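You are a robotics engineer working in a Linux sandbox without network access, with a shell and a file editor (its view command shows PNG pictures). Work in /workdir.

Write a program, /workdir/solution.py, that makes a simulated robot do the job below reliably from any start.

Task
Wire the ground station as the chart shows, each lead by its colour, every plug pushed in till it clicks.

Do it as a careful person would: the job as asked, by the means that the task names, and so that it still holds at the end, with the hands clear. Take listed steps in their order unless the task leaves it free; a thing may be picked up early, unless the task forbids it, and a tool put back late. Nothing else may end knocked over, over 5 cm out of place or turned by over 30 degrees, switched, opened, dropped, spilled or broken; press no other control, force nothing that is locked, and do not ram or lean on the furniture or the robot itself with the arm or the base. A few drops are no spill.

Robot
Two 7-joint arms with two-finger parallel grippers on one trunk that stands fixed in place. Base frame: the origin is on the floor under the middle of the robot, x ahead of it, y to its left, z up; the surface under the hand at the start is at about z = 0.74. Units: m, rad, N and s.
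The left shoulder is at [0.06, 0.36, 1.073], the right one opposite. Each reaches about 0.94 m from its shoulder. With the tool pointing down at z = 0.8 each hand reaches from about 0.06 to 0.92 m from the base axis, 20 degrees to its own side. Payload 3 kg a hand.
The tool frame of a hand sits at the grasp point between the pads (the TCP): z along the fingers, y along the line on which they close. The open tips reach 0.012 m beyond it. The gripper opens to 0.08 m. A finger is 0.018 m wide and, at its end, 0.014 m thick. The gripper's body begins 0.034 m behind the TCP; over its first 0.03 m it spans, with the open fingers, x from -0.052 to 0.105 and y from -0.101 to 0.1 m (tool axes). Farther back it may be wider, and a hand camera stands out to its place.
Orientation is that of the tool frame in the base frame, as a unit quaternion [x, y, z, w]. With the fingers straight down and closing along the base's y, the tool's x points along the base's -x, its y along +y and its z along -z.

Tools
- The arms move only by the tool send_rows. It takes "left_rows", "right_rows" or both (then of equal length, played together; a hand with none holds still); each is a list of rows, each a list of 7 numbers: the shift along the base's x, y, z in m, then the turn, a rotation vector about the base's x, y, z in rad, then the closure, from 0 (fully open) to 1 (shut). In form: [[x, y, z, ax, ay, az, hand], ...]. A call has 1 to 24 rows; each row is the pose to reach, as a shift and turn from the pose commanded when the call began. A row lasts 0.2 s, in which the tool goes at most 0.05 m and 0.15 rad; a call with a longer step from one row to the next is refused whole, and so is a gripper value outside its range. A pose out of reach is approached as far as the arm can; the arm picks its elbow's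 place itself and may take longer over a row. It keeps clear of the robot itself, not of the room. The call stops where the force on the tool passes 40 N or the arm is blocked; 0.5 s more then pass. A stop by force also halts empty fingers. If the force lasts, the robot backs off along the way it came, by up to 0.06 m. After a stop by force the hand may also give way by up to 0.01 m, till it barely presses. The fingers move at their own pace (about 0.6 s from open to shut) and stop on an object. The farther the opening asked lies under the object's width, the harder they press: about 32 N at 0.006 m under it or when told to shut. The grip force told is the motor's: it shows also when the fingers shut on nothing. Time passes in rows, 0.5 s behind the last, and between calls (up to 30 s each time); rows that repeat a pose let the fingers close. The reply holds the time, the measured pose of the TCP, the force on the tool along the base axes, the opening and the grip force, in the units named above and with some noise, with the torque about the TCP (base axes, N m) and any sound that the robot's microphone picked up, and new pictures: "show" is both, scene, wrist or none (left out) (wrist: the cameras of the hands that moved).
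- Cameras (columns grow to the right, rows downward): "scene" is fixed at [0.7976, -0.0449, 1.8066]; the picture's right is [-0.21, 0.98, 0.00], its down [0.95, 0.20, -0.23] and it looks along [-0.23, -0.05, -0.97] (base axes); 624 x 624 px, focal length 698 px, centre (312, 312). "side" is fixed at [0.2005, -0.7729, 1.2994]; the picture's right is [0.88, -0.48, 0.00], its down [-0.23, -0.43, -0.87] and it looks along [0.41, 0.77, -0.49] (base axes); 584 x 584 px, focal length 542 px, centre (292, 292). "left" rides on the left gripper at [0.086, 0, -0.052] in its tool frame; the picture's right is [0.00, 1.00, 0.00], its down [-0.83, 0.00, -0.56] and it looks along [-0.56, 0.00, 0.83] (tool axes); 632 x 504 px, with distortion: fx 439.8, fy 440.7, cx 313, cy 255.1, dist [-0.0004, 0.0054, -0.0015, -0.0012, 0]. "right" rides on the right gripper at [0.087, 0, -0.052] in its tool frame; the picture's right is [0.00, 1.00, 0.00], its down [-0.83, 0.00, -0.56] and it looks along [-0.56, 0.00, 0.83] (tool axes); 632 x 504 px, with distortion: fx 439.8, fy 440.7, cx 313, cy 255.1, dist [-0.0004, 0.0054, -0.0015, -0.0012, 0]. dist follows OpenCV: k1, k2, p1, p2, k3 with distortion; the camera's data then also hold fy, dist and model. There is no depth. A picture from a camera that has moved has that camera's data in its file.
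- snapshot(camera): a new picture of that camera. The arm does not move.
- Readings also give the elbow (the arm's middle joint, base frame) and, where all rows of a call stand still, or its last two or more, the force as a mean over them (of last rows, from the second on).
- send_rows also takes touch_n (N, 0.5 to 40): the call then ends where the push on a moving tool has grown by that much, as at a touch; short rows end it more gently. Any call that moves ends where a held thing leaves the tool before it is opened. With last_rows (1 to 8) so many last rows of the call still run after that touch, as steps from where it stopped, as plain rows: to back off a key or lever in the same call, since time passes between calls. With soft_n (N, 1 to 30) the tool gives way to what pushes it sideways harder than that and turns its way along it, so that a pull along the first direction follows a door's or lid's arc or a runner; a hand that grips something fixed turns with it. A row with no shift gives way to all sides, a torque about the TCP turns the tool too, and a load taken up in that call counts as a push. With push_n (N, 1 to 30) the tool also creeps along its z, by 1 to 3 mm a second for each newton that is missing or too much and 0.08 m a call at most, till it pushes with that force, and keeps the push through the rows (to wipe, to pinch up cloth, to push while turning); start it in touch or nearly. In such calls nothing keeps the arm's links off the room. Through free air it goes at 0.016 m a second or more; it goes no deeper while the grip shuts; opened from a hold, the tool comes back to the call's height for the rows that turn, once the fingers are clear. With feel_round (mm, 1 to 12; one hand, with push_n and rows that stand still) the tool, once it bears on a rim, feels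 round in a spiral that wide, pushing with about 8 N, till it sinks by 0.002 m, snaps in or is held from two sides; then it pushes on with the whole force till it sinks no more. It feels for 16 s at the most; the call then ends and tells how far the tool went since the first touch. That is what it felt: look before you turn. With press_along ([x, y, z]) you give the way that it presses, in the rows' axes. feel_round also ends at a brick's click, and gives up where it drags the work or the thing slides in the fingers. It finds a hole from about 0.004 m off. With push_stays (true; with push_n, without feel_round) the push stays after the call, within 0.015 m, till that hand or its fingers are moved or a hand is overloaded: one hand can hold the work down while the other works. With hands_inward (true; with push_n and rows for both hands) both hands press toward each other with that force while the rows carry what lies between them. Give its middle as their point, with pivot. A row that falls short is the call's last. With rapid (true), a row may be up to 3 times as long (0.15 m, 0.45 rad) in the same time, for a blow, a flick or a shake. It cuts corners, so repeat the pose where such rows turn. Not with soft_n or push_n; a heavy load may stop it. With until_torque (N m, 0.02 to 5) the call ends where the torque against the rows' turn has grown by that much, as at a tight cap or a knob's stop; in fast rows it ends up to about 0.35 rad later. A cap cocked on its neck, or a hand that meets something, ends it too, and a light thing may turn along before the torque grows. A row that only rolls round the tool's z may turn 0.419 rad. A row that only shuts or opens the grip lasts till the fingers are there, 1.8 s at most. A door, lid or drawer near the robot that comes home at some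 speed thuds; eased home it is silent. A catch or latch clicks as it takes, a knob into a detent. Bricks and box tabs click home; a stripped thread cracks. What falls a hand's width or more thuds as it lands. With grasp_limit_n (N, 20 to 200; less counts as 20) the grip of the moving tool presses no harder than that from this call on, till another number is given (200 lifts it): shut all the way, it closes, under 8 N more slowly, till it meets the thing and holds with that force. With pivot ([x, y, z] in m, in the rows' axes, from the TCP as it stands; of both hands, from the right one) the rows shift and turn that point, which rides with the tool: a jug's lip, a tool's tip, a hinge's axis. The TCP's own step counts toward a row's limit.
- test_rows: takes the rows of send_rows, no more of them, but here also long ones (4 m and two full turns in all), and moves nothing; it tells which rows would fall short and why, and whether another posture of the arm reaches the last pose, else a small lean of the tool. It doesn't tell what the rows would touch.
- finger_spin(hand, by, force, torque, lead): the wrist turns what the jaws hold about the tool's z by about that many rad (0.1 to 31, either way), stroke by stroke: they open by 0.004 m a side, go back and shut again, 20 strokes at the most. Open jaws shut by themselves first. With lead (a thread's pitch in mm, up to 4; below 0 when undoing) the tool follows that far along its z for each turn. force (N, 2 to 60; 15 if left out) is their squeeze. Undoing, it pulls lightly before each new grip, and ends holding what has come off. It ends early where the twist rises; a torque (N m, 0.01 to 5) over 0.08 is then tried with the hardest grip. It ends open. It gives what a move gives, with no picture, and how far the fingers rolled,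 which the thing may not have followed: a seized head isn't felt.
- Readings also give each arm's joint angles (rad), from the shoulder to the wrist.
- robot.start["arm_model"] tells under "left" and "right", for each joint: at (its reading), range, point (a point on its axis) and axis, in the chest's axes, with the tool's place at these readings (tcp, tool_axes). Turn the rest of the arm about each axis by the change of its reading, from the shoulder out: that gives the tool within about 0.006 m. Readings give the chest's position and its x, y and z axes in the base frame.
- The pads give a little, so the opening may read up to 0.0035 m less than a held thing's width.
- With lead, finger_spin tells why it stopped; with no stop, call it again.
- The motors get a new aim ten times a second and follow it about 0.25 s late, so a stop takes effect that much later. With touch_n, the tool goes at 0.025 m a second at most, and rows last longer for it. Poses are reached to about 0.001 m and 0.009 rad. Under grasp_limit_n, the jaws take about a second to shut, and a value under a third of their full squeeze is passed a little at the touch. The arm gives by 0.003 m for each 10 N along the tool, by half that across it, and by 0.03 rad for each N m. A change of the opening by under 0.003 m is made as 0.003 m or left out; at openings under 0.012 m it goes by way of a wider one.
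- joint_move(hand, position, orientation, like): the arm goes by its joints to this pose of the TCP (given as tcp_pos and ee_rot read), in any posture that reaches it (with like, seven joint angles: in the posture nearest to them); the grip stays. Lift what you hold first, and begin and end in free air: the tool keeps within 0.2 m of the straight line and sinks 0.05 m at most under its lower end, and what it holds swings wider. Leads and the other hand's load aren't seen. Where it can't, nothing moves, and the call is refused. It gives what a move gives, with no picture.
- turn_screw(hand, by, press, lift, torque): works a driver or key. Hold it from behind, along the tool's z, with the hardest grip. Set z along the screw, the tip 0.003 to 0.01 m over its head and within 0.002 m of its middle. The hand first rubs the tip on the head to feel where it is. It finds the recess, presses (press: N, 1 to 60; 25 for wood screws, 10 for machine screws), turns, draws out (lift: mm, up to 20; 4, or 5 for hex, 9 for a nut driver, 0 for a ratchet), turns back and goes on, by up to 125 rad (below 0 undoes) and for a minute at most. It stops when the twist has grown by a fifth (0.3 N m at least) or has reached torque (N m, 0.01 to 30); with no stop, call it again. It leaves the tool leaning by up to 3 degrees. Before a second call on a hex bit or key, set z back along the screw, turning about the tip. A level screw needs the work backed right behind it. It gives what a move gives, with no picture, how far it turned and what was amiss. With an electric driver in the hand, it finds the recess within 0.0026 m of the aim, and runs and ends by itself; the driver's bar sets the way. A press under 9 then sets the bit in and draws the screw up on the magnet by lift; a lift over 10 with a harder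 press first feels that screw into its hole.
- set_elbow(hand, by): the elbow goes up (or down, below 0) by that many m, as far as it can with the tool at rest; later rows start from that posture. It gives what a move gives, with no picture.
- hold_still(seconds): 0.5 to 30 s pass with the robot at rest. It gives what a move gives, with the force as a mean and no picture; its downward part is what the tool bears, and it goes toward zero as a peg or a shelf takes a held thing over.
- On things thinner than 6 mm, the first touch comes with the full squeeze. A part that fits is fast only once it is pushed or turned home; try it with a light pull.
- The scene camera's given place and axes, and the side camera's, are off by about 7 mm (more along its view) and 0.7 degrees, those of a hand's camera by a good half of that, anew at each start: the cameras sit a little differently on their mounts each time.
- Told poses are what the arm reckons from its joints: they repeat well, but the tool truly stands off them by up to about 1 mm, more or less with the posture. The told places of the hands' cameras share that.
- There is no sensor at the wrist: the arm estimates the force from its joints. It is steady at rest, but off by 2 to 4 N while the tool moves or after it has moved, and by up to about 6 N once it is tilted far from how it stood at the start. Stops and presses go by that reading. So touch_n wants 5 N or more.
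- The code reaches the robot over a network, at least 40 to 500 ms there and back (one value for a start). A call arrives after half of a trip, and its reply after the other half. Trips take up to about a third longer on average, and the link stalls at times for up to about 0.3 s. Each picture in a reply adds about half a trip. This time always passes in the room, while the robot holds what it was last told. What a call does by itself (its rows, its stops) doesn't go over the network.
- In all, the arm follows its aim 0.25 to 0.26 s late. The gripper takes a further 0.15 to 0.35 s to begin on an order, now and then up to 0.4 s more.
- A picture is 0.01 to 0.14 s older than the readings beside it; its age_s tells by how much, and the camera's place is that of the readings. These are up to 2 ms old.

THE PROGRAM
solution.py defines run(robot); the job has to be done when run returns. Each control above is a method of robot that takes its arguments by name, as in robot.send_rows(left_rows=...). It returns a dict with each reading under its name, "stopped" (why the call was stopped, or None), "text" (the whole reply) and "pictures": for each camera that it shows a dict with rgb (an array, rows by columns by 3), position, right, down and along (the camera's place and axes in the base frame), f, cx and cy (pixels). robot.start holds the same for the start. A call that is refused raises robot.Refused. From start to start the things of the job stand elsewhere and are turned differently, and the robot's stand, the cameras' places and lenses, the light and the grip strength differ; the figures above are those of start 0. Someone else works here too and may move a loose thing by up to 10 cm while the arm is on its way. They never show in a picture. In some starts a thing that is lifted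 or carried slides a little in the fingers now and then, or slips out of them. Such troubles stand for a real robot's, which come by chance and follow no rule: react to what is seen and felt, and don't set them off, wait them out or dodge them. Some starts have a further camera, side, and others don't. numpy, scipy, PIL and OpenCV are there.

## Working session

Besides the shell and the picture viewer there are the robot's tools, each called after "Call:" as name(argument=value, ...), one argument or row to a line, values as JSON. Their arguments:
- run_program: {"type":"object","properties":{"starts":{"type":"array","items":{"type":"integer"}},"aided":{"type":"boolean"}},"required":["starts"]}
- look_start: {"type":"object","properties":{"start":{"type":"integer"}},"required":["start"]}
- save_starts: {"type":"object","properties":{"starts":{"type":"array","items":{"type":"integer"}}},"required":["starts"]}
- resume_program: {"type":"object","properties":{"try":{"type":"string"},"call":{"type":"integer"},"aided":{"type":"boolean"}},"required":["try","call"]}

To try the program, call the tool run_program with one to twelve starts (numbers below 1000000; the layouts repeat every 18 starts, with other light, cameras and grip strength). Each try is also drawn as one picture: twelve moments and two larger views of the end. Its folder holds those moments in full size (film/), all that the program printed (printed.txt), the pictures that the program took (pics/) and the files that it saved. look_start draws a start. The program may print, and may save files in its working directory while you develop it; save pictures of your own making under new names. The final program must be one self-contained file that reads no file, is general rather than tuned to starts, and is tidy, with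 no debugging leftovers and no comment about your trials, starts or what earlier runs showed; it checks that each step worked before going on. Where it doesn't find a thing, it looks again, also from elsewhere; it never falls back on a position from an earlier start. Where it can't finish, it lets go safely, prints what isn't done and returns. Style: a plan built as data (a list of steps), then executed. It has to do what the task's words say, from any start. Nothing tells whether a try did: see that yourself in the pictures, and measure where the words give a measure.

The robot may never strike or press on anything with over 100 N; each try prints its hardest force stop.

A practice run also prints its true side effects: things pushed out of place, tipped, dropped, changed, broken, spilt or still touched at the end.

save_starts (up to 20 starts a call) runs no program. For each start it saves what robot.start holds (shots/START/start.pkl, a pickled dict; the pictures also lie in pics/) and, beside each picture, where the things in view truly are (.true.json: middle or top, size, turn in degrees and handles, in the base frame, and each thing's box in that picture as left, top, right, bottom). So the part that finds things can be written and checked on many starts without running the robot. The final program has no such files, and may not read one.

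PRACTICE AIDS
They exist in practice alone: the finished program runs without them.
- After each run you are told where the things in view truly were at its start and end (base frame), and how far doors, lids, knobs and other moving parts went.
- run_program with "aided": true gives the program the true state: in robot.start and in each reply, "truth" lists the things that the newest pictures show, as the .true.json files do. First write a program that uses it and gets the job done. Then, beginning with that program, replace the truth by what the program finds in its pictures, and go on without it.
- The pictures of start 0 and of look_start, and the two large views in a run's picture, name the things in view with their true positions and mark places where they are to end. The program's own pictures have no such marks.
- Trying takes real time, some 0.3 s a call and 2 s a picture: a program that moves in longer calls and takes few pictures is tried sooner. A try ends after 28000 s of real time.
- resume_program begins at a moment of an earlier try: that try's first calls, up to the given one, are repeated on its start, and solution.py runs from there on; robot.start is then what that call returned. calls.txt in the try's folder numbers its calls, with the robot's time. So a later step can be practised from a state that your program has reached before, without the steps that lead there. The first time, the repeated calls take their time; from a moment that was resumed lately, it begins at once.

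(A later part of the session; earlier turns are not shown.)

Call:
run_program(
  starts=[54,55,56,57,59,61,62,64,65,66,69,71],
)

```text
start 54: the program did not end by itself; ended at 472 s after 151 calls; force stops 0; side effects: none; picture: runs/012_start54/film.png
truly, at the start (base frame, m): yellow lead middle [0.43, 0.052, 0.742]; yellow plug middle [0.567, 0.075, 0.746], turned -99.0 degrees; yellow plug middle [0.552, -0.013, 0.746], turned -99.0 degrees; green lead middle [0.496, -0.379, 0.744]; green plug middle [0.595, -0.285, 0.746], turned -66.0 degrees; green plug middle [0.632, -0.368, 0.746], turned -66.0 degrees; white lead middle [0.525, -0.306, 0.743]; white plug middle [0.603, -0.185, 0.746], turned -53.0 degrees; white plug middle [0.661, -0.275, 0.746], turned -58.0 degrees; red lead middle [0.576, 0.157, 0.743]; red plug middle [0.697, 0.201, 0.746], turned -81.0 degrees; red plug middle [0.711, 0.112, 0.746], turned -81.0 degrees; blue lead middle [0.541, -0.202, 0.744]; blue plug middle [0.658, -0.123, 0.746], turned -76.0 degrees; blue plug middle [0.672, -0.217, 0.746], turned -69.0 degrees
truly, at the end (base frame, m): yellow lead middle [0.399, 0.051, 0.738]; yellow plug middle [0.501, 0.114, 0.746], turned -93.0 degrees; yellow plug middle [0.552, -0.013, 0.746], turned -101.0 degrees; green lead middle [0.453, -0.423, 0.742]; green plug middle [0.582, -0.394, 0.746], turned -81.0 degrees; green plug middle [0.581, -0.459, 0.746], turned -84.0 degrees; white lead middle [0.494, -0.318, 0.743]; white plug middle [0.524, -0.206, 0.746], turned -72.0 degrees; white plug middle [0.661, -0.275, 0.746], turned -58.0 degrees; red lead middle [0.621, 0.078, 0.761]; red plug middle [0.726, 0.221, 0.783], turned -90.0 degrees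; red plug middle [0.726, -0.075, 0.783], turned -90.0 degrees; blue lead middle [0.6, -0.248, 0.762]; blue plug middle [0.726, -0.179, 0.783], turned -90.0 degrees; blue plug middle [0.725, -0.304, 0.783], turned -90.0 degrees

start 55: the program ran to its end; ended at 817 s after 239 calls; force stops 0; side effects: none; picture: runs/012_start55/film.png
truly, at the start (base frame, m): yellow lead middle [0.461, 0.284, 0.743]; yellow plug middle [0.605, 0.278, 0.746], turned -110.0 degrees; yellow plug middle [0.562, 0.198, 0.746], turned -106.0 degrees; green lead middle [0.482, -0.21, 0.743]; green plug middle [0.615, -0.179, 0.746], turned -96.0 degrees; green plug middle [0.606, -0.269, 0.746], turned -96.0 degrees; white lead middle [0.396, -0.023, 0.744]; white plug middle [0.532, -0.002, 0.747], turned -99.0 degrees; white plug middle [0.519, -0.087, 0.746], turned -104.0 degrees; red lead middle [0.436, 0.339, 0.744]; red plug middle [0.553, 0.408, 0.746], turned -78.0 degrees; red plug middle [0.572, 0.32, 0.747], turned -78.0 degrees; blue lead middle [0.476, -0.034, 0.743]; blue plug middle [0.59, 0.041, 0.746], turned -76.0 degrees; blue plug middle [0.612, -0.047, 0.746], turned -76.0 degrees
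truly, at the end (base frame, m): yellow lead middle [0.5, 0.297, 0.76]; yellow plug middle [0.628, 0.319, 0.782], turned -90.0 degrees; yellow plug middle [0.628, 0.247, 0.782], turned -90.0 degrees; green lead middle [0.502, 0.111, 0.762]; green plug middle [0.626, 0.195, 0.782], turned -90.0 degrees; green plug middle [0.625, 0.023, 0.783], turned -90.0 degrees; white lead middle [0.512, 0.028, 0.759]; white plug middle [0.628, 0.143, 0.782], turned -90.0 degrees; white plug middle [0.628, -0.102, 0.782], turned -90.0 degrees; red lead middle [0.517, 0.231, 0.765]; red plug middle [0.624, 0.37, 0.782], turned -87.0 degrees; red plug middle [0.625, 0.076, 0.782], turned -93.0 degrees; blue lead middle [0.499, -0.088, 0.761]; blue plug middle [0.626, -0.029, 0.782], turned -90.0 degrees; blue plug middle [0.625, -0.154, 0.782], turned -91.0 degrees
real 1995s cpu 129s; All plugs are in. | robot 816.9

start 56: the program ran to its end; ended at 1305 s after 402 calls; force stops 0; side effects: none; picture: runs/012_start56/film.png
truly, at the start (base frame, m): yellow lead middle [0.352, 0.229, 0.743]; yellow plug middle [0.492, 0.191, 0.746], turned -125.0 degrees; yellow plug middle [0.419, 0.108, 0.747], turned -129.0 degrees; green lead middle [0.335, -0.267, 0.743]; green plug middle [0.433, -0.172, 0.746], turned -65.0 degrees; green plug middle [0.471, -0.254, 0.746], turned -65.0 degrees; white lead middle [0.429, -0.119, 0.745]; white plug middle [0.561, -0.083, 0.746], turned -95.0 degrees; white plug middle [0.553, -0.173, 0.746], turned -95.0 degrees; red lead middle [0.409, 0.359, 0.743]; red plug middle [0.542, 0.327, 0.746], turned -123.0 degrees; red plug middle [0.493, 0.251, 0.746], turned -123.0 degrees; blue lead middle [0.424, 0.096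, 0.743]; blue plug middle [0.56, 0.088, 0.746], turned -114.0 degrees; blue plug middle [0.525, 0.005, 0.746], turned -113.0 degrees
truly, at the end (base frame, m): yellow lead middle [0.452, 0.166, 0.758]; yellow plug middle [0.578, 0.219, 0.782], turned -90.0 degrees; yellow plug middle [0.578, 0.147, 0.782], turned -90.0 degrees; green lead middle [0.431, -0.149, 0.774]; green plug middle [0.514, -0.217, 0.761], turned -87.0 degrees; green plug middle [0.576, -0.077, 0.782], turned -90.0 degrees; white lead middle [0.463, -0.087, 0.759]; white plug middle [0.578, 0.043, 0.782], turned -90.0 degrees; white plug middle [0.578, -0.202, 0.782], turned -90.0 degrees; red lead middle [0.469, 0.123, 0.765]; red plug middle [0.576, 0.271, 0.782], turned -90.0 degrees; red plug middle [0.575, -0.025, 0.783], turned -90.0 degrees; blue lead middle [0.449, -0.187, 0.762]; blue plug middle [0.576, -0.129, 0.782], turned -90.0 degrees; blue plug middle [0.575, -0.254, 0.782], turned -90.0 degrees
real 2461s cpu 228s; Not wired: RECORDER DC IN | robot 1305.2

start 57: the program ran to its end; ended at 784 s after 212 calls; force stops 0; side effects: none; picture: runs/012_start57/film.png
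truly, at the start (base frame, m): yellow lead middle [0.47, 0.215, 0.743]; yellow plug middle [0.604, 0.18, 0.746], turned -123.0 degrees; yellow plug middle [0.554, 0.105, 0.746], turned -123.0 degrees; green lead middle [0.555, -0.385, 0.743]; green plug middle [0.629, -0.271, 0.746], turned -52.0 degrees; green plug middle [0.685, -0.342, 0.746], turned -52.0 degrees; white lead middle [0.549, -0.158, 0.743]; white plug middle [0.681, -0.115, 0.746], turned -91.0 degrees; white plug middle [0.679, -0.205, 0.746], turned -91.0 degrees; red lead middle [0.536, 0.359, 0.743]; red plug middle [0.673, 0.369, 0.746], turned -105.0 degrees; red plug middle [0.649, 0.282, 0.746], turned -105.0 degrees; blue lead middle [0.542, -0.019, 0.743]; blue plug middle [0.668, 0.035, 0.746], turned -86.0 degrees; blue plug middle [0.674, -0.055, 0.746], turned -86.0 degrees
truly, at the end (base frame, m): yellow lead middle [0.601, 0.167, 0.759]; yellow plug middle [0.728, 0.219, 0.782], turned -90.0 degrees; yellow plug middle [0.728, 0.147, 0.782], turned -90.0 degrees; green lead middle [0.602, 0.011, 0.761]; green plug middle [0.726, 0.095, 0.782], turned -90.0 degrees; green plug middle [0.725, -0.077, 0.783], turned -90.0 degrees; white lead middle [0.612, -0.092, 0.76]; white plug middle [0.728, 0.043, 0.782], turned -90.0 degrees; white plug middle [0.728, -0.202, 0.782], turned -90.0 degrees; red lead middle [0.619, 0.123, 0.765]; red plug middle [0.726, 0.271, 0.782], turned -90.0 degrees; red plug middle [0.726, -0.025, 0.782], turned -91.0 degrees; blue lead middle [0.61, -0.153, 0.763]; blue plug middle [0.726, -0.129, 0.782], turned -90.0 degrees; blue plug middle [0.725, -0.254, 0.783], turned -91.0 degrees
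real 1920s cpu 112s; All plugs are in. | robot 783.9

start 59: the program ran to its end; ended at 1135 s after 342 calls; force stops 0; side effects: none; picture: runs/012_start59/film.png
truly, at the start (base frame, m): yellow lead middle [0.594, 0.242, 0.746]; yellow plug middle [0.718, 0.173, 0.746], turned -143.0 degrees; yellow plug middle [0.635, 0.109, 0.747], turned -133.0 degrees; green lead middle [0.44, -0.338, 0.742]; green plug middle [0.545, -0.251, 0.746], turned -70.0 degrees; green plug middle [0.576, -0.336, 0.746], turned -70.0 degrees; white lead middle [0.522, -0.13, 0.743]; white plug middle [0.655, -0.091, 0.746], turned -93.0 degrees; white plug middle [0.651, -0.181, 0.746], turned -93.0 degrees; red lead middle [0.554, 0.269, 0.743]; red plug middle [0.648, 0.368, 0.746], turned -63.0 degrees; red plug middle [0.69, 0.288, 0.746], turned -64.0 degrees; blue lead middle [0.573, 0.111, 0.743]; blue plug middle [0.705, 0.103, 0.746], turned -123.0 degrees; blue plug middle [0.676, 0.016, 0.746], turned -116.0 degrees
truly, at the end (base frame, m): yellow lead middle [0.612, 0.134, 0.76]; yellow plug middle [0.727, 0.219, 0.782], turned -89.0 degrees; yellow plug middle [0.726, 0.147, 0.782], turned -90.0 degrees; green lead middle [0.602, 0.012, 0.761]; green plug middle [0.726, 0.095, 0.782], turned -90.0 degrees; green plug middle [0.726, -0.077, 0.783], turned -90.0 degrees; white lead middle [0.611, -0.078, 0.759]; white plug middle [0.728, 0.043, 0.782], turned -90.0 degrees; white plug middle [0.728, -0.202, 0.782], turned -90.0 degrees; red lead middle [0.62, 0.122, 0.761]; red plug middle [0.726, 0.271, 0.782], turned -90.0 degrees; red plug middle [0.726, -0.025, 0.782], turned -90.0 degrees; blue lead middle [0.602, -0.173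, 0.759]; blue plug middle [0.726, -0.129, 0.782], turned -90.0 degrees; blue plug middle [0.726, -0.254, 0.782], turned -91.0 degrees
real 2345s cpu 151s; All plugs are in. | robot 1134.6

start 61: the program ran to its end; ended at 841 s after 240 calls; force stops 0; side effects: none; picture: runs/012_start61/film.png
truly, at the start (base frame, m): yellow lead middle [0.387, 0.191, 0.743]; yellow plug middle [0.496, 0.277, 0.746], turned -70.0 degrees; yellow plug middle [0.526, 0.193, 0.746], turned -70.0 degrees; green lead middle [0.433, -0.196, 0.744]; green plug middle [0.524, -0.101, 0.747], turned -68.0 degrees; green plug middle [0.577, -0.186, 0.746], turned -70.0 degrees; white lead middle [0.419, -0.089, 0.743]; white plug middle [0.553, -0.053, 0.746], turned -94.0 degrees; white plug middle [0.547, -0.145, 0.746], turned -94.0 degrees; red lead middle [0.446, 0.394, 0.743]; red plug middle [0.581, 0.414, 0.746], turned -101.0 degrees; red plug middle [0.565, 0.326, 0.746], turned -101.0 degrees; blue lead middle [0.457, 0.112, 0.743]; blue plug middle [0.602, 0.133, 0.746], turned -121.0 degrees; blue plug middle [0.556, 0.056, 0.746], turned -121.0 degrees
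truly, at the end (base frame, m): yellow lead middle [0.503, 0.207, 0.759]; yellow plug middle [0.628, 0.269, 0.782], turned -90.0 degrees; yellow plug middle [0.628, 0.197, 0.782], turned -90.0 degrees; green lead middle [0.502, 0.061, 0.762]; green plug middle [0.626, 0.145, 0.783], turned -90.0 degrees; green plug middle [0.626, -0.027, 0.783], turned -90.0 degrees; white lead middle [0.51, -0.028, 0.761]; white plug middle [0.628, 0.093, 0.782], turned -90.0 degrees; white plug middle [0.628, -0.152, 0.782], turned -90.0 degrees; red lead middle [0.52, 0.173, 0.762]; red plug middle [0.626, 0.321, 0.782], turned -89.0 degrees; red plug middle [0.626, 0.025, 0.782], turned -90.0 degrees; blue lead middle [0.503, -0.165, 0.761]; blue plug middle [0.626, -0.079, 0.782], turned -90.0 degrees; blue plug middle [0.626, -0.204, 0.782], turned -90.0 degrees
real 1997s cpu 118s; All plugs are in. | robot 840.7

start 62: the program ran to its end; ended at 834 s after 249 calls; force stops 0; side effects: none; picture: runs/012_start62/film.png
truly, at the start (base frame, m): yellow lead middle [0.524, 0.1, 0.743]; yellow plug middle [0.627, 0.193, 0.746], turned -67.0 degrees; yellow plug middle [0.663, 0.111, 0.746], turned -67.0 degrees; green lead middle [0.365, -0.206, 0.741]; green plug middle [0.502, -0.206, 0.746], turned -109.0 degrees; green plug middle [0.472, -0.291, 0.746], turned -109.0 degrees; white lead middle [0.463, -0.205, 0.743]; white plug middle [0.601, -0.194, 0.746], turned -104.0 degrees; white plug middle [0.579, -0.281, 0.746], turned -104.0 degrees; red lead middle [0.511, 0.36, 0.743]; red plug middle [0.645, 0.333, 0.746], turned -120.0 degrees; red plug middle [0.6, 0.256, 0.746], turned -120.0 degrees; blue lead middle [0.49, -0.055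, 0.743]; blue plug middle [0.584, 0.045, 0.746], turned -62.0 degrees; blue plug middle [0.626, -0.035, 0.746], turned -62.0 degrees; wiring chart middle [0.942, -0.109, 0.873], turned -92.0 degrees
truly, at the end (base frame, m): yellow lead middle [0.55, 0.12, 0.759]; yellow plug middle [0.678, 0.169, 0.782], turned -90.0 degrees; yellow plug middle [0.678, 0.097, 0.782], turned -90.0 degrees; green lead middle [0.552, -0.038, 0.76]; green plug middle [0.676, 0.045, 0.782], turned -90.0 degrees; green plug middle [0.676, -0.127, 0.783], turned -90.0 degrees; white lead middle [0.561, -0.131, 0.76]; white plug middle [0.678, -0.007, 0.782], turned -90.0 degrees; white plug middle [0.678, -0.252, 0.782], turned -90.0 degrees; red lead middle [0.569, 0.073, 0.766]; red plug middle [0.676, 0.221, 0.783], turned -90.0 degrees; red plug middle [0.676, -0.075, 0.782], turned -90.0 degrees; blue lead middle [0.549, -0.239, 0.761]; blue plug middle [0.676, -0.179, 0.782], turned -90.0 degrees; blue plug middle [0.675, -0.304, 0.783], turned -91.0 degrees
real 2021s cpu 127s; All plugs are in. | robot 833.4

start 64: the program ran to its end; ended at 794 s after 232 calls; force stops 0; side effects: none; picture: runs/012_start64/film.png
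truly, at the start (base frame, m): yellow lead middle [0.369, 0.057, 0.743]; yellow plug middle [0.507, 0.071, 0.746], turned -102.0 degrees; yellow plug middle [0.489, -0.006, 0.746], turned -98.0 degrees; green lead middle [0.352, -0.441, 0.743]; green plug middle [0.438, -0.337, 0.747], turned -57.0 degrees; green plug middle [0.483, -0.405, 0.746], turned -56.0 degrees; white lead middle [0.457, -0.351, 0.743]; white plug middle [0.55, -0.249, 0.746], turned -62.0 degrees; white plug middle [0.594, -0.328, 0.746], turned -62.0 degrees; red lead middle [0.362, 0.205, 0.743]; red plug middle [0.475, 0.282, 0.746], turned -75.0 degrees; red plug middle [0.499, 0.195, 0.746], turned -75.0 degrees; blue lead middle [0.449, -0.061, 0.743]; blue plug middle [0.586, -0.059, 0.746], turned -108.0 degrees; blue plug middle [0.558, -0.144, 0.746], turned -109.0 degrees; wiring chart middle [0.912, -0.078, 0.873], turned -90.0 degrees
truly, at the end (base frame, m): yellow lead middle [0.5, 0.073, 0.759]; yellow plug middle [0.628, 0.119, 0.782], turned -90.0 degrees; yellow plug middle [0.628, 0.047, 0.782], turned -90.0 degrees; green lead middle [0.502, -0.088, 0.761]; green plug middle [0.626, -0.005, 0.782], turned -90.0 degrees; green plug middle [0.625, -0.177, 0.783], turned -90.0 degrees; white lead middle [0.511, -0.182, 0.76]; white plug middle [0.628, -0.057, 0.782], turned -90.0 degrees; white plug middle [0.628, -0.302, 0.782], turned -90.0 degrees; red lead middle [0.519, 0.022, 0.766]; red plug middle [0.626, 0.171, 0.782], turned -90.0 degrees; red plug middle [0.626, -0.125, 0.782], turned -90.0 degrees; blue lead middle [0.5, -0.283, 0.761]; blue plug middle [0.625, -0.229, 0.783], turned -91.0 degrees; blue plug middle [0.626, -0.354, 0.782], turned -90.0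 degrees
real 1940s cpu 112s; All plugs are in. | robot 793.8

start 65: the simulator could not run this start; take another

start 66: the program ran to its end; ended at 834 s after 239 calls; force stops 0; side effects: none; picture: runs/012_start66/film.png
truly, at the start (base frame, m): yellow lead middle [0.422, 0.129, 0.743]; yellow plug middle [0.545, 0.193, 0.746], turned -81.0 degrees; yellow plug middle [0.558, 0.104, 0.746], turned -81.0 degrees; green lead middle [0.393, -0.357, 0.743]; green plug middle [0.473, -0.246, 0.746], turned -55.0 degrees; green plug middle [0.524, -0.32, 0.746], turned -55.0 degrees; white lead middle [0.39, -0.149, 0.744]; white plug middle [0.521, -0.098, 0.746], turned -84.0 degrees; white plug middle [0.522, -0.187, 0.747], turned -89.0 degrees; red lead middle [0.439, 0.266, 0.743]; red plug middle [0.513, 0.38, 0.746], turned -52.0 degrees; red plug middle [0.569, 0.309, 0.746], turned -52.0 degrees; blue lead middle [0.4, -0.154, 0.743]; blue plug middle [0.499, -0.061, 0.746], turned -67.0 degrees; blue plug middle [0.537, -0.143, 0.746], turned -68.0 degrees; wiring chart middle [0.847, -0.104, 0.873], turned -86.0 degrees
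truly, at the end (base frame, m): yellow lead middle [0.45, 0.196, 0.759]; yellow plug middle [0.578, 0.219, 0.782], turned -90.0 degrees; yellow plug middle [0.578, 0.147, 0.782], turned -90.0 degrees; green lead middle [0.452, 0.012, 0.761]; green plug middle [0.576, 0.095, 0.782], turned -90.0 degrees; green plug middle [0.576, -0.077, 0.783], turned -90.0 degrees; white lead middle [0.461, -0.079, 0.759]; white plug middle [0.578, 0.043, 0.782], turned -90.0 degrees; white plug middle [0.578, -0.202, 0.782], turned -90.0 degrees; red lead middle [0.469, 0.123, 0.764]; red plug middle [0.576, 0.271, 0.782], turned -90.0 degrees; red plug middle [0.576, -0.025, 0.782], turned -91.0 degrees; blue lead middle [0.45, -0.189, 0.761]; blue plug middle [0.576, -0.129, 0.782], turned -90.0 degrees; blue plug middle [0.575, -0.254, 0.783], turned -90.0 degrees
real 1993s cpu 124s; All plugs are in. | robot 834.1

start 69: the simulator could not run this start; take another

start 71: the simulator could not run this start; take another
```

```bash
cd /workdir; ls runs | grep 012; cat runs/012_start54/printed.txt | tail -5; ls runs/012_start54; tail -3 runs/012_start54/trace.txt; tail -3 runs/012_start54/calls.txt; dmesg 2>/dev/null | tail -5; free -m; cat /sys/fs/cgroup/memory.events /sys/fs/cgroup/memory.peak /sys/fs/cgroup/memory.max 2>/dev/null; df -h /workdir | tail -1; python3 tr.py '012_start5[5679]' '012_start6[1246]' | cut -c1-170
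```

```text
012_start54
012_start55
012_start56
012_start57
012_start59
012_start61
012_start62
012_start64
012_start65
012_start66
012_start69
012_start71
calls.txt
film
film.png
pics
printed.txt
solution.py
trace.txt
[146 451.0]   take -> G(4.8 left [-212.1 153.2 13.3 -2° 3.0°] off40 shift)
[146 451.0]   free_spot -> [-279.9 156.0 13.3 -2° 3.0°]
[150 468.3]   shift -> True
149 459.2 s send_rows
150 468.3 s send_rows
151 471.1 s send_rows
               total        used        free      shared  buff/cache   available
Mem:            3984         340        3418          13         454        3644
Swap:              0           0           0
/dev/vda        252G  5.4G   76G   7% /
== 012_start55
  ok: d9bt d6g d3gt d7b
    57 WIRE #9blue
    59 choose_grip -> (G(0 R [-99 -236 14 -8° 3°] off2 D))
    65 held [-1. -0 0 -0 -0] 0.099
    68 F R [-17.2, -1.0, 3]
    71 push_home -> True
    71 WIRE #7blue
    73 choose_grip -> (G(0 L [-102 -53 15 15° 3°] off2 D))
    79 held [ 0 -0 -0 -0 -1. ] 0.105
    82 F L [-18.6, 5.5, 6]
    85 push_home -> True
    86 WIRE #4white
    88 choose_grip -> (G(5 R [-228 -135 13 -24° 3°] off128 shift))
    93 free_spot -> [-381 -161 13 -24° 3°]
    99 choose_grip -> (G(0 L [-253 -155 15 1° 3°] off2 D))
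    106 held [-1 0 0 -0. -0] 0.081
    109 F L [-17.3, 3.2, 4]
    111 < l row3 touch None
    114 push_home -> True
    114 WIRE #8white
    116 choose_grip -> (G(0 R [-142 -206 17 2° 3°] off2 D))
    122 held [-0 -0. 0 0 -0] 0.067
    125 F R [-16.1, -1.9, 3]
    128 push_home -> True
    129 WIRE #0red
    131 choose_grip -> (G(0 L [-88 299 15 12° 3°] off2 D))
    137 held [-0 0 -0 0 -1. ] 0.1
    140 F L [-16.9, 0.3, 7]
    143 push_home -> True
    143 WIRE #5red
    145 choose_grip -> (G(0 L [-69 211 18 12° 3°] off2 D))
    152 held [0 0 0 0 0. ] 0.112
    155 F L [-18.7, 5.0, 7]
    158 push_home -> True
    159 DRAW_BACK [-0 0.17] #1yellow
    161 choose_grip -> (G(5 L [-96 191 13 -21° 3°] off64 shift))
    166 free_spot -> [-240 240 13 -21° 3°]
    167 < l row10 touch None
    169 < l row6 touch None
    171 shift -> False
    171 Step lay_aside failed: the yellow plug couldn't be laid aside
    172 WIRE #1yellow
    174 choose_grip -> (G(0 L [-113 174 15 -25° 3°] off2 D))
    180 held [-0 0 0. -0 -0] 0.1
    183 F L [-18.7, 0.0, 6]
    186 push_home -> True
    186 WIRE #2yellow
    188 choose_grip -> (G(0 L [-80 89 15 -13° 3°] off2 D))
    194 held [-0 0 -0 -0 -0] 0.101
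    197 F L [-18.7, 1.4, 6]
    200 push_home -> True
    201 WIRE #3green
    203 choose_grip -> (G(0 R [-99 -367 14 -4° 3°] off2 D))
    211 held [-0 -0 0 0 -0] 0.085
    214 F R [-18.9, -9.2, 3]
    217 push_home -> True
    217 WIRE #6green
    219 choose_grip -> (G(1 R [-159 -301 14 -65° 3°] off2 D))
    227 held [ 3 -0 0 -0 -2] 0.093
    230 F R [-18.7, -4.7, 3]
    233 push_home -> True
  INSPECT 0:-1.6 1:1.2 2:1.2 5:0.2 6:0.8 7:0.8 3:0.8 4:0.8 8:-0.3 9:-0.2
    239 All plugs are in.
== 012_start56
  ok: d7bt d0r d5r
    44 WIRE #1yellow
    46 choose_grip -> (G(0 L [-101 184 15 -35° 3°] off2 D))
    52 held [-0 0 0. -0 -0] 0.103
    55 F L [-18.7, 0.0, 6]
    58 push_home -> True
    58 WIRE #2yellow
    60 choose_grip -> (G(1 L [-174 94 19 -43° 11°] off2 D crowded side))
    66 held [-0 -0. 0 0 -0] 0.096
    69 F L [-18.6, 2.3, 4]
    71 < l row2 touch None
    73 push_home -> True
  ok: d8w d4wt d6g d3gc d9b
    135 WIRE #9blue
    137 choose_grip -> (G(0 R [-101 12 15 -16° 3°] off2 D))
    144 held [-0 -0 0 -0 -0] 0.104
    147 F R [-16.5, -3.1, 4]
    150 push_home -> True
    150 WIRE #7blue
    152 choose_grip -> (G(1 R [-100 73 16 55° 11°] off7 D))
    159 held [ 2 -0 -0 -0 0] 0.101
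    162 F R [-17.9, -1.1, 4]
    165 push_home -> True
    166 WIRE #4white
    168 choose_grip -> (G(0 R [-122 -107 15 50° 3°] off2 D))
    174 held [-2 -0. 0 0 -1. ] 0.077
    177 F R [-17.4, -7.6, 4]
    180 push_home -> True
    180 WIRE #8white
    182 choose_grip -> (G(6 R [-108 -241 15 -6° 3°] off2 D crowded))
    188 held [-0 -0 0 0 -0] 0.07
    191 F R [-16.0, -2.8, 5]
    193 push_home -> True
    194 DRAW_BACK [-0 -0.34] #3green
    195 choose_grip -> (G(5 R [-180 -199 13 -2° 3°] off120 shift))
    196 look_closely -> None
    198 choose_grip -> (G(3 R [-70 -212 15 -8° 3°] off2 shift side))
    199 look_closely -> None
    202 choose_grip -> (G(3 R [-74 -210 15 -8° 3°] off7 shift side))
    203 look_closely -> None
    203 Step lay_aside failed: the green plug couldn't be laid aside
    207 DRAW_BACK [-0 -0.34] #3green
    211 choose_grip -> (G(4 R [-74 -211 15 -8° 3°] off12 shift side))
    212 look_closely -> None
    216 choose_grip -> (G(3 R [-70 -213 15 -8° 3°] off7 shift side))
    217 look_closely -> None
    221 choose_grip -> (G(4 R [-74 -211 15 -8° 3°] off12 shift side))
    222 look_closely -> None
    222 Step lay_aside failed: the green plug couldn't be laid aside
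    226 WIRE #3green
    230 choose_grip -> (G(2 R [-74 -211 19 -26° 11°] off12 D side))
    231 look_closely -> None
    235 choose_grip -> (G(1 R [-70 -213 15 -8° 3°] off7 D side))
    236 look_closely -> None
    240 choose_grip -> (G(2 R [-74 -211 15 -8° 3°] off12 D side))
    241 look_closely -> None
    245 choose_grip -> (G(2 R [-74 -211 15 -8° 3°] off12 D side))
    246 look_closely -> None
    250 choose_grip -> (G(2 R [-74 -211 15 -8° 3°] off12 D side))
    251 look_closely -> None
    255 choose_grip -> (G(2 R [-74 -211 19 -26° 11°] off12 D side))
    256 look_closely -> None
    256 Step wire failed: the green plug didn't go into RECORDER DC IN
    260 WIRE #3green
    264 choose_grip -> (G(1 R [-70 -214 15 -8° 3°] off7 D side))
    265 look_closely -> None
    269 choose_grip -> (G(2 R [-74 -211 15 -8° 3°] off12 D side))
    270 look_closely -> None
    274 choose_grip -> (G(1 R [-70 -214 15 -8° 3°] off7 D side))
    275 look_closely -> None
    279 choose_grip -> (G(1 R [-70 -214 15 -8° 3°] off7 D side))
    280 look_closely -> None
    284 choose_grip -> (G(1 R [-70 -214 15 -8° 3°] off7 D side))
    285 look_closely -> None
    291 choose_grip -> (G(2 R [-74 -211 15 -8° 3°] off12 D side))
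    292 look_closely -> None
    292 Step wire failed: the green plug didn't go into RECORDER DC IN
    296 WIRE #3green
    300 choose_grip -> (G(2 R [-74 -211 15 -8° 3°] off12 D side))
    301 look_closely -> None
    305 choose_grip -> (G(2 R [-74 -211 15 -8° 3°] off12 D side))
    306 look_closely -> None
    310 choose_grip -> (G(2 R [-74 -211 19 -26° 11°] off12 D side))
    311 look_closely -> None
    315 choose_grip -> (G(2 R [-74 -211 15 -8° 3°] off12 D side))
    316 look_closely -> None
    320 choose_grip -> (G(1 R [-74 -211 18 -26° 3°] off12 D side))
    321 look_closely -> None
    325 choose_grip -> (G(2 R [-74 -211 15 -8° 3°] off12 D side))
    326 look_closely -> None
    326 Step wire failed: the green plug didn't go into RECORDER DC IN
    330 WIRE #6green
    335 choose_grip -> (G(0 R [-176 -402 15 -23° 3°] off2 D))
    342 held [-0 -0 -0 -0 -2] 0.106
    345 F R [-16.3, -4.5, 4]
    348 push_home -> True
    349 WIRE #5red
    351 choose_grip -> (G(0 L [-101 311 15 -14° 3°] off2 D))
    358 held [-0 0 1 -0. 0. ] 0.103
    361 F L [-18.0, 5.3, 6]
    363 < l row3 touch None
    364 < l row2 touch None
    367 push_home -> True
    367 WIRE #0red
    369 choose_grip -> (G(0 L [-156 319 15 70° 3°] off2 D))
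    375 held [-0 0. 0 0 -1] 0.102
    378 F L [-18.3, 2.6, 6]
    381 push_home -> True
  INSPECT 0:0.5 1:1.3 2:0.8 5:-0.2 6:-0. 7:-0.2 3:0.F(q0.0) 4:-0. 8:-0.3 9:-0.3
    386 Step inspect failed: not every plug is home
  INSPECT 0:0.5 1:1.3 2:0.6 5:-0.1 6:0.3 7:-0.1 3:0.F(q0.0) 4:0.1 8:0.1 9:-0.
    391 Step inspect failed: not every plug is home
  INSPECT 0:0.3 1:1.2 2:0.5 5:-0.1 6:0.2 7:-0. 3:0.F(q0.0) 4:-0. 8:-0.1 9:-0.2
    396 Step inspect failed: not every plug is home
  INSPECT 0:0.4 1:1.1 2:0.4 5:0. 6:0.2 7:-0.1 3:0.F(q0.0) 4:0. 8:-0.3 9:-0.2
    401 Step inspect failed: not every plug is home
    402 Not wired: RECORDER DC IN
== 012_start57
    7 WIRE #1yellow
    9 choose_grip -> (G(0 L [-139 174 15 -33° 3°] off2 D))
    15 held [-0 -0. 0 -0. -0] 0.11
    18 F L [-15.5, 1.8, 2]
    21 push_home -> True
    21 WIRE #2yellow
    23 choose_grip -> (G(0 L [-188 99 15 -33° 3°] off2 D))
    29 held [-0 -0 0 -0. -0] 0.109
    32 F L [-17.9, 1.9, 4]
    35 push_home -> True
  ok: d7b d6g d3g
    70 WIRE #4white
    72 choose_grip -> (G(0 R [-64 -123 15 -1° 3°] off2 D))
    79 held [-0 0 0 0 -0] 0.091
    82 F R [-17.4, -2.9, 6]
    85 push_home -> True
    85 WIRE #8white
    87 choose_grip -> (G(0 R [-70 -209 16 -23° 11°] off7 D))
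    93 held [ 1 0 -0 -0 0] 0.082
    96 F R [-17.0, 1.4, 7]
    99 push_home -> True
    100 WIRE #9blue
    102 choose_grip -> (G(0 R [-68 -63 15 4° 3°] off2 D))
    109 held [-0 0. 0 0 -0] 0.106
    112 F R [-20.0, -0.4, 8]
    115 push_home -> True
    115 WIRE #7blue
    117 choose_grip -> (G(0 R [-174 90 15 66° 3°] off2 D))
    124 held [-0. -0 -0. -0 -1] 0.113
    127 F R [-16.8, -1.4, 8]
    130 push_home -> True
    131 WIRE #3green
    133 choose_grip -> (G(0 R [-124 -365 16 14° 11°] off2 D))
    141 held [-0 0 0 0 -0] 0.098
    144 F R [-17.2, -3.6, 6]
    146 < r row4 touch None
    149 push_home -> True
    149 WIRE #6green
    151 choose_grip -> (G(0 R [-160 -303 15 -82° 3°] off2 D))
    158 held [ 0 -0. -0 0. -0] 0.109
    161 F R [-21.3, -4.5, 10]
    164 push_home -> True
  ok: d0r
    177 WIRE #5red
    179 choose_grip -> (G(0 L [-91 274 15 -15° 3°] off2 D))
    186 held [-1 -0 0 -0 -0] 0.106
    189 F L [-20.2, 6.0, 6]
    192 push_home -> True
    192 WIRE #0red
    194 choose_grip -> (G(0 L [-154 321 15 64° 3°] off2 D))
    200 held [-0 -0 0 0 -0] 0.104
    203 F L [-17.8, 1.0, 7]
    206 push_home -> True
  INSPECT 0:0.7 1:1.4 2:1. 5:1.3 6:0.4 7:0.5 3:-0.4 4:-0.6 8:0. 9:0.2
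    212 All plugs are in.
== 012_start59
    7 DRAW_BACK [-0 0.19] #1yellow
    9 choose_grip -> (G(6 L [-112 279 13 -44° 3°] off144 shift))
    13 < l row5 touch None
    14 take -> None
    19 choose_grip -> (G(6 L [-82 231 13 -27° 3°] off88 shift))
    24 free_spot -> [-198 349 13 -27° 3°]
  ok: d9b d7bt d0r d5rs d7b d7b
    104 WIRE #2yellow
    106 choose_grip -> (G(0 L [-112 104 15 -25° 3°] off2 D))
    112 held [ 0 0 0 -0 -0] 0.116
    115 F L [-18.8, 4.1, 5]
    118 push_home -> True
    118 WIRE #1yellow
    120 choose_grip -> (G(1 L [-130 287 18 2° 3°] off2 D))
    126 held [-0 0 -0 -0 -0] 0.123
    129 F L [-15.5, 3.9, 3]
    132 push_home -> True
  ok: d6g d3g
    156 WIRE #9blue
    158 choose_grip -> (G(0 R [-103 -25 14 -37° 3°] off2 D))
    165 held [ 0 -0 0 -0 -0] 0.119
    168 F R [-18.1, -0.4, 7]
    171 push_home -> True
    171 WIRE #7blue
    173 choose_grip -> (G(5 L [-176 103 13 -75° 3°] off56 shift))
    178 free_spot -> [-145 -17 13 -75° 3°]
    179 < l row13 touch None
    182 < l row6 touch None
    184 shift -> False
    186 choose_grip -> (G(0 R [-161 86 14 105° 3°] off2 D))
    192 < r row14 touch None
    192 carry -> False
    192 free_spot -> [-182 -2 14 20° 3°]
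    193 < r row4 touch None
    196 < r row6 touch None
    198 shift -> False
    198 put_back -> None
    200 choose_grip -> (G(1 R [-145 30 14 75° 3°] off12 D))
    207 held [ 0 0 -0 0 2] 0.12
    210 F R [-17.0, -1.9, 4]
    213 push_home -> True
    214 WIRE #4white
    216 choose_grip -> (G(0 R [-87 -98 14 -3° 3°] off2 D))
    222 held [-0 0. 0 0 -0] 0.1
    225 F R [-16.2, -3.7, 5]
    228 push_home -> True
    228 WIRE #8white
    230 choose_grip -> (G(0 R [-92 -188 14 -3° 3°] off2 D))
    236 held [ 0 -0 0 0 -0] 0.092
    239 F R [-16.2, -1.9, 5]
    242 push_home -> True
    243 DRAW_BACK [-0 0.31] #5red
    245 choose_grip -> (G(6 L [-110 136 13 60° 3°] off152 shift))
    250 < l row6 touch None
    251 take -> None
    256 choose_grip -> (G(6 L [-155 115 13 -5° 3°] off208 shift))
    261 free_spot -> [-220 -61 13 -5° 3°]
    262 < l row13 touch None
    265 < l row5 touch None
    267 shift -> False
    267 Step lay_aside failed: the red plug couldn't be laid aside
    268 WIRE #5red
    270 choose_grip -> (G(2 L [-92 233 18 39° 3°] off12 D))
    277 held [ 0 0 2 0 -6] 0.122
    280 F L [-16.0, 5.9, 4]
    283 push_home -> True
    283 WIRE #0red
    285 choose_grip -> (G(0 L [-157 326 15 72° 3°] off2 D))
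    291 held [-0 0 -0. 0 -0] 0.119
    294 F L [-18.2, 3.5, 4]
    297 push_home -> True
    298 WIRE #3green
    300 choose_grip -> (G(0 R [-219 -327 15 9° 11°] off2 D))
    308 held [-0 0 0 0 0] 0.113
    311 F R [-18.8, -5.3, 5]
    313 < r row2 touch None
    314 < r row2 touch None
    315 < r row3 touch None
    318 push_home -> True
    318 WIRE #6green
    320 choose_grip -> (G(0 R [-188 -291 14 -79° 3°] off2 D))
    327 held [ 2 -0. -0 0 -0] 0.117
    330 held [ 2 -0 -1. 0 -1] 0.118
    333 F R [-18.0, -2.1, 6]
    336 push_home -> True
  INSPECT 0:-0.1 1:1. 2:-1.6 5:0.7 6:0.6 7:0.5 3:0.5 4:0.4 8:-0.2 9:-0.2
    342 All plugs are in.
== 012_start61
  ok: d7bt d6g d3g d4w
    58 WIRE #9blue
    60 choose_grip -> (G(0 R [-85 -1 14 -30° 3°] off2 D))
    67 held [-0 0 1 0 -1] 0.104
    70 F R [-15.9, -1.0, 4]
    73 push_home -> True
    73 WIRE #7blue
    75 choose_grip -> (G(0 R [-111 48 14 46° 3°] off2 D))
    82 held [-0. 0 -0 0 -1] 0.111
    85 F R [-19.4, -4.0, 6]
    88 push_home -> True
  ok: d5r d1y
    114 WIRE #0red
    116 choose_grip -> (G(0 L [-59 353 15 11° 3°] off2 D))
    122 held [-0 0 0 0 -0. ] 0.113
    125 F L [-17.9, 0.2, 4]
    128 push_home -> True
    128 WIRE #5red
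    130 choose_grip -> (G(0 L [-101 77 15 -30° 3°] off2 D))
    136 held [-1 0 0 -0 -0] 0.117
    139 F L [-20.4, 5.9, 6]
    142 push_home -> True
    143 WIRE #2yellow
    145 choose_grip -> (G(0 L [-117 133 15 19° 3°] off2 D))
    151 held [-0 0 -0 0 -0] 0.119
    154 F L [-16.7, 1.2, 3]
    157 push_home -> True
    157 WIRE #1yellow
    159 choose_grip -> (G(0 L [-182 245 15 25° 3°] off2 D))
    165 held [-0 0 0 0 -0] 0.118
    168 F L [-17.3, 1.4, 4]
    171 push_home -> True
    172 WIRE #4white
    174 choose_grip -> (G(0 L [-221 -115 15 -2° 3°] off2 D))
    181 held [ 0 0 0 -0 -0] 0.098
    184 F L [-19.4, 6.8, 4]
    187 push_home -> True
    187 WIRE #8white
    189 choose_grip -> (G(0 R [-97 -199 14 -23° 3°] off2 D))
    195 held [ 0 -0 0. -0. 0] 0.076
    198 F R [-17.8, -1.7, 7]
    201 push_home -> True
    202 WIRE #3green
    204 choose_grip -> (G(0 R [-216 -323 14 -6° 3°] off2 D))
    211 held [-0 -0. 0 -0. 0] 0.1
    214 F R [-18.5, -6.2, 6]
    217 push_home -> True
    217 WIRE #6green
    219 choose_grip -> (G(1 R [-168 -300 17 -66° 3°] off2 D crowded))
    227 held [-0 0 -0 0. -2] 0.112
    230 F R [-17.6, -3.1, 6]
    232 < r row2 touch None
    234 push_home -> True
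  INSPECT 0:0.7 1:1.7 2:1.5 5:1. 6:-0.2 7:-0.3 3:0.6 4:0.5 8:-0. 9:0.3
    240 All plugs are in.
== 012_start62
  ok: d9b d6g d3g d4w d8w
    68 WIRE #9blue
    70 choose_grip -> (G(0 R [-96 -1 14 15° 3°] off2 D))
    77 held [-0 -0 0 0 0] 0.105
    80 F R [-18.0, -1.5, 4]
    83 push_home -> True
    83 WIRE #7blue
    85 choose_grip -> (G(0 R [-108 77 14 57° 3°] off7 D))
    92 held [ 1 -0. -0 0 -0] 0.112
    95 F R [-20.1, -0.8, 4]
    98 push_home -> True
  ok: d2yt
    111 WIRE #2yellow
    113 choose_grip -> (G(0 L [-100 152 15 24° 3°] off2 D))
    119 held [ 0. 0 0 0 -0] 0.105
    122 F L [-16.3, 1.0, 5]
    125 push_home -> True
    125 WIRE #1yellow
    127 choose_grip -> (G(0 L [-70 231 18 21° 3°] off7 D))
    133 held [ 0 -0 -1. 0 0] 0.111
    136 F L [-19.5, 2.7, 5]
    139 push_home -> True
    140 WIRE #4white
    142 choose_grip -> (G(0 R [-180 -117 14 -17° 3°] off2 D))
    149 held [-1 0 0 0 2] 0.086
    152 F R [-18.6, -5.3, 7]
    155 push_home -> True
    155 WIRE #8white
    157 choose_grip -> (G(0 R [-101 -207 14 -28° 3°] off2 D))
    163 held [-1. -0. -0 0 -0. ] 0.081
    166 F R [-17.2, -1.4, 5]
    169 push_home -> True
    170 WIRE #3green
    172 choose_grip -> (G(0 R [-219 -326 14 -32° 3°] off2 D))
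    179 held [-0 -0 0 -0. -0] 0.098
    182 F R [-18.6, -4.6, 4]
    185 push_home -> True
    185 WIRE #6green
    187 choose_grip -> (G(1 R [-211 -289 14 -76° 3°] off2 D))
    195 held [ 2 -0 0 0 -1] 0.107
    198 F R [-17.0, -1.5, 6]
    201 push_home -> True
  ok: d0r
    214 WIRE #5red
    216 choose_grip -> (G(0 L [-91 297 15 -30° 3°] off2 D))
    223 held [-1 0 0 -0 -0] 0.105
    226 F L [-20.2, 6.3, 4]
    229 push_home -> True
    229 WIRE #0red
    231 choose_grip -> (G(0 L [-128 363 15 82° 3°] off2 D))
    237 held [ 0 0 0 0 -1] 0.107
    240 F L [-17.8, 4.5, 5]
    243 push_home -> True
  INSPECT 0:0.7 1:1.5 2:1.3 5:1.5 6:0.1 7:0. 3:0.2 4:0.1 8:-0.1 9:-0.2
    249 All plugs are in.
== 012_start64
  ok: d7b d6gc d3gc d4w d8w
    68 WIRE #9blue
    70 choose_grip -> (G(0 R [-84 -52 15 -19° 3°] off2 D))
    77 held [-0 -0. 0 0. 0] 0.102
    80 F R [-17.7, 1.1, 4]
    82 < r row2 touch None
    84 push_home -> True
    84 WIRE #7blue
    86 choose_grip -> (G(0 R [-94 21 15 41° 3°] off2 D))
    93 held [-1 -0. 0. 0 -1. ] 0.113
    96 F R [-18.3, -1.0, 6]
    98 < r row2 touch None
    100 push_home -> True
    101 WIRE #1yellow
    103 choose_grip -> (G(0 L [-136 164 15 -12° 3°] off2 D))
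    109 held [-0 -0 0 0 -0] 0.118
    112 F L [-17.8, 0.9, 5]
    115 push_home -> True
    115 WIRE #2yellow
    117 choose_grip -> (G(0 L [-155 86 15 -7° 3°] off2 D))
    123 held [-0 -0 0 -0 -0] 0.117
    126 F L [-19.4, 3.5, 5]
    129 push_home -> True
    130 WIRE #4white
    132 choose_grip -> (G(0 R [-210 -117 15 48° 3°] off2 D))
    139 held [-0 0 0 0 -0] 0.083
    142 F R [-17.9, -6.1, 4]
    145 push_home -> True
    145 WIRE #8white
    147 choose_grip -> (G(0 R [-100 -209 15 -25° 3°] off7 D))
    153 held [ 1 0 -0 -0 0] 0.066
    156 F R [-18.5, -0.9, 5]
    159 push_home -> True
    160 WIRE #3green
    162 choose_grip -> (G(0 R [-162 -366 15 12° 3°] off2 D))
    170 held [-1. 0 0 -0 -0] 0.104
    173 F R [-17.5, -3.8, 6]
    175 < r row2 touch None
    176 < r row1 touch None
    177 < r row2 touch None
    179 push_home -> True
    179 WIRE #6green
    183 choose_grip -> (G(0 R [-202 -289 15 -89° 3°] off2 D))
    190 held [ 0 0 1. -1. -1] 0.106
    193 F R [-16.8, -3.7, 5]
    196 push_home -> True
    197 WIRE #5red
    199 choose_grip -> (G(0 L [-142 286 15 15° 3°] off2 D))
    206 held [-0 -0. 0 0 1] 0.119
    209 F L [-17.2, 6.2, 3]
    212 push_home -> True
    212 WIRE #0red
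    214 choose_grip -> (G(0 L [-177 329 15 71° 3°] off2 D))
    220 held [-0 0 0 0 -0] 0.118
    223 F L [-17.4, 2.1, 4]
    226 push_home -> True
  INSPECT 0:0.7 1:1.5 2:1.3 5:0.9 6:0.2 7:0. 3:-0.2 4:-0. 8:0.3 9:0.4
    232 All plugs are in.
== 012_start66
  ok: d9b d2yt d6g d3g
    57 WIRE #4white
    59 choose_grip -> (G(0 R [-72 -104 15 5° 3°] off2 D))
    65 held [-0 0 0 0 -0] 0.079
    68 F R [-17.2, -4.3, 4]
    71 push_home -> True
    71 WIRE #8white
    73 choose_grip -> (G(0 R [-71 -204 15 19° 3°] off2 D))
    79 held [-0 0. 0 0 -0] 0.072
    82 F R [-18.9, -0.3, 5]
    85 push_home -> True
    86 WIRE #9blue
    88 choose_grip -> (G(0 R [-166 -195 15 -25° 3°] off2 D))
    94 held [-0 -0. 0. -0 -0] 0.104
    97 F R [-18.4, -1.1, 5]
    100 push_home -> True
    100 WIRE #7blue
    102 choose_grip -> (G(0 R [-91 -63 15 13° 3°] off2 D))
    108 held [-0 -0 -0 0 -1] 0.111
    111 F R [-18.2, -1.6, 5]
    114 push_home -> True
  ok: d5rt d0r
    138 WIRE #5red
    140 choose_grip -> (G(0 L [-107 251 15 44° 3°] off2 D))
    147 held [-0 0 0 0 0] 0.109
    150 F L [-17.5, 4.6, 3]
    153 push_home -> True
    153 WIRE #0red
    155 choose_grip -> (G(0 L [-140 359 15 83° 3°] off2 D))
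    162 held [-0 0 0 0 -0] 0.109
    165 F L [-20.5, 2.2, 7]
    168 push_home -> True
    169 WIRE #1yellow
    171 choose_grip -> (G(0 L [-53 182 16 9° 11°] off7 D))
    177 held [ 0 -0 -0. -0 -0. ] 0.104
    180 F L [-16.7, 1.8, 1]
    183 push_home -> True
    183 WIRE #2yellow
    185 choose_grip -> (G(0 L [-100 100 15 8° 3°] off2 D))
    191 held [-1 0 0 0. -1. ] 0.11
    194 F L [-20.8, 4.4, 5]
    197 push_home -> True
    198 WIRE #3green
    200 choose_grip -> (G(0 R [-194 -341 15 5° 3°] off2 D))
    208 held [-0 -0 1. -0 0] 0.095
    211 F R [-18.0, -3.9, 4]
    214 push_home -> True
    214 WIRE #6green
    216 choose_grip -> (G(0 R [-178 -295 15 -78° 3°] off2 D))
    223 held [-0 -0 -0 -0. -0] 0.104
    226 F R [-17.2, -3.5, 5]
    228 < r row3 touch None
    231 push_home -> True
  INSPECT 0:0.9 1:1.9 2:1.6 5:2. 6:0.6 7:0.4 3:1.2 4:1.2 8:-0.1 9:0.
    239 All plugs are in.
```

```bash
cd /workdir && ls && wc -l src/*.py && cat build.sh && ls tries 2>/dev/null | tail -20
```

```text
all18.py
build.sh
cal.pkl
core.py
ed.py
exb.py
explore_base.py
geo.pkl
geo.py
geo2.py
held.pkl
jumps.py
lay.pkl
lay18.pkl
loops.pkl
m2.py
m3.py
m4.py
m5.py
m6.py
mont.py
pics
runs
scan.py
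shots
solution.py
src
src_v1
src_v2
src_v3
src_v4
start0
t1.py
t10.py
t2.py
t3.py
t4.py
t5.py
t6.py
t7.py
t8.py
t9.py
tl.py
top.py
tr.py
v
vz.py
  109 src/a_base.py
  107 src/b_view.py
  159 src/c_station.py
   67 src/d_chart.py
   81 src/dev.py
  234 src/e_leads.py
   16 src/exp_survey.py
   67 src/f_raised.py
  126 src/g_grips.py
  201 src/h_order.py
  117 src/m_arms.py
  410 src/p_job.py
   49 src/z_main.py
 1743 total
#!/bin/bash
# usage: build.sh [dev|final] [main file]
cd /workdir
cat src/[a-y]_*.py ${2:-src/z_main.py} > core.py
if [ "$1" = final ]; then cp core.py solution.py; else cat core.py src/dev.py > solution.py; fi
python3 -c "import ast;ast.parse(open('/workdir/solution.py').read())"
```

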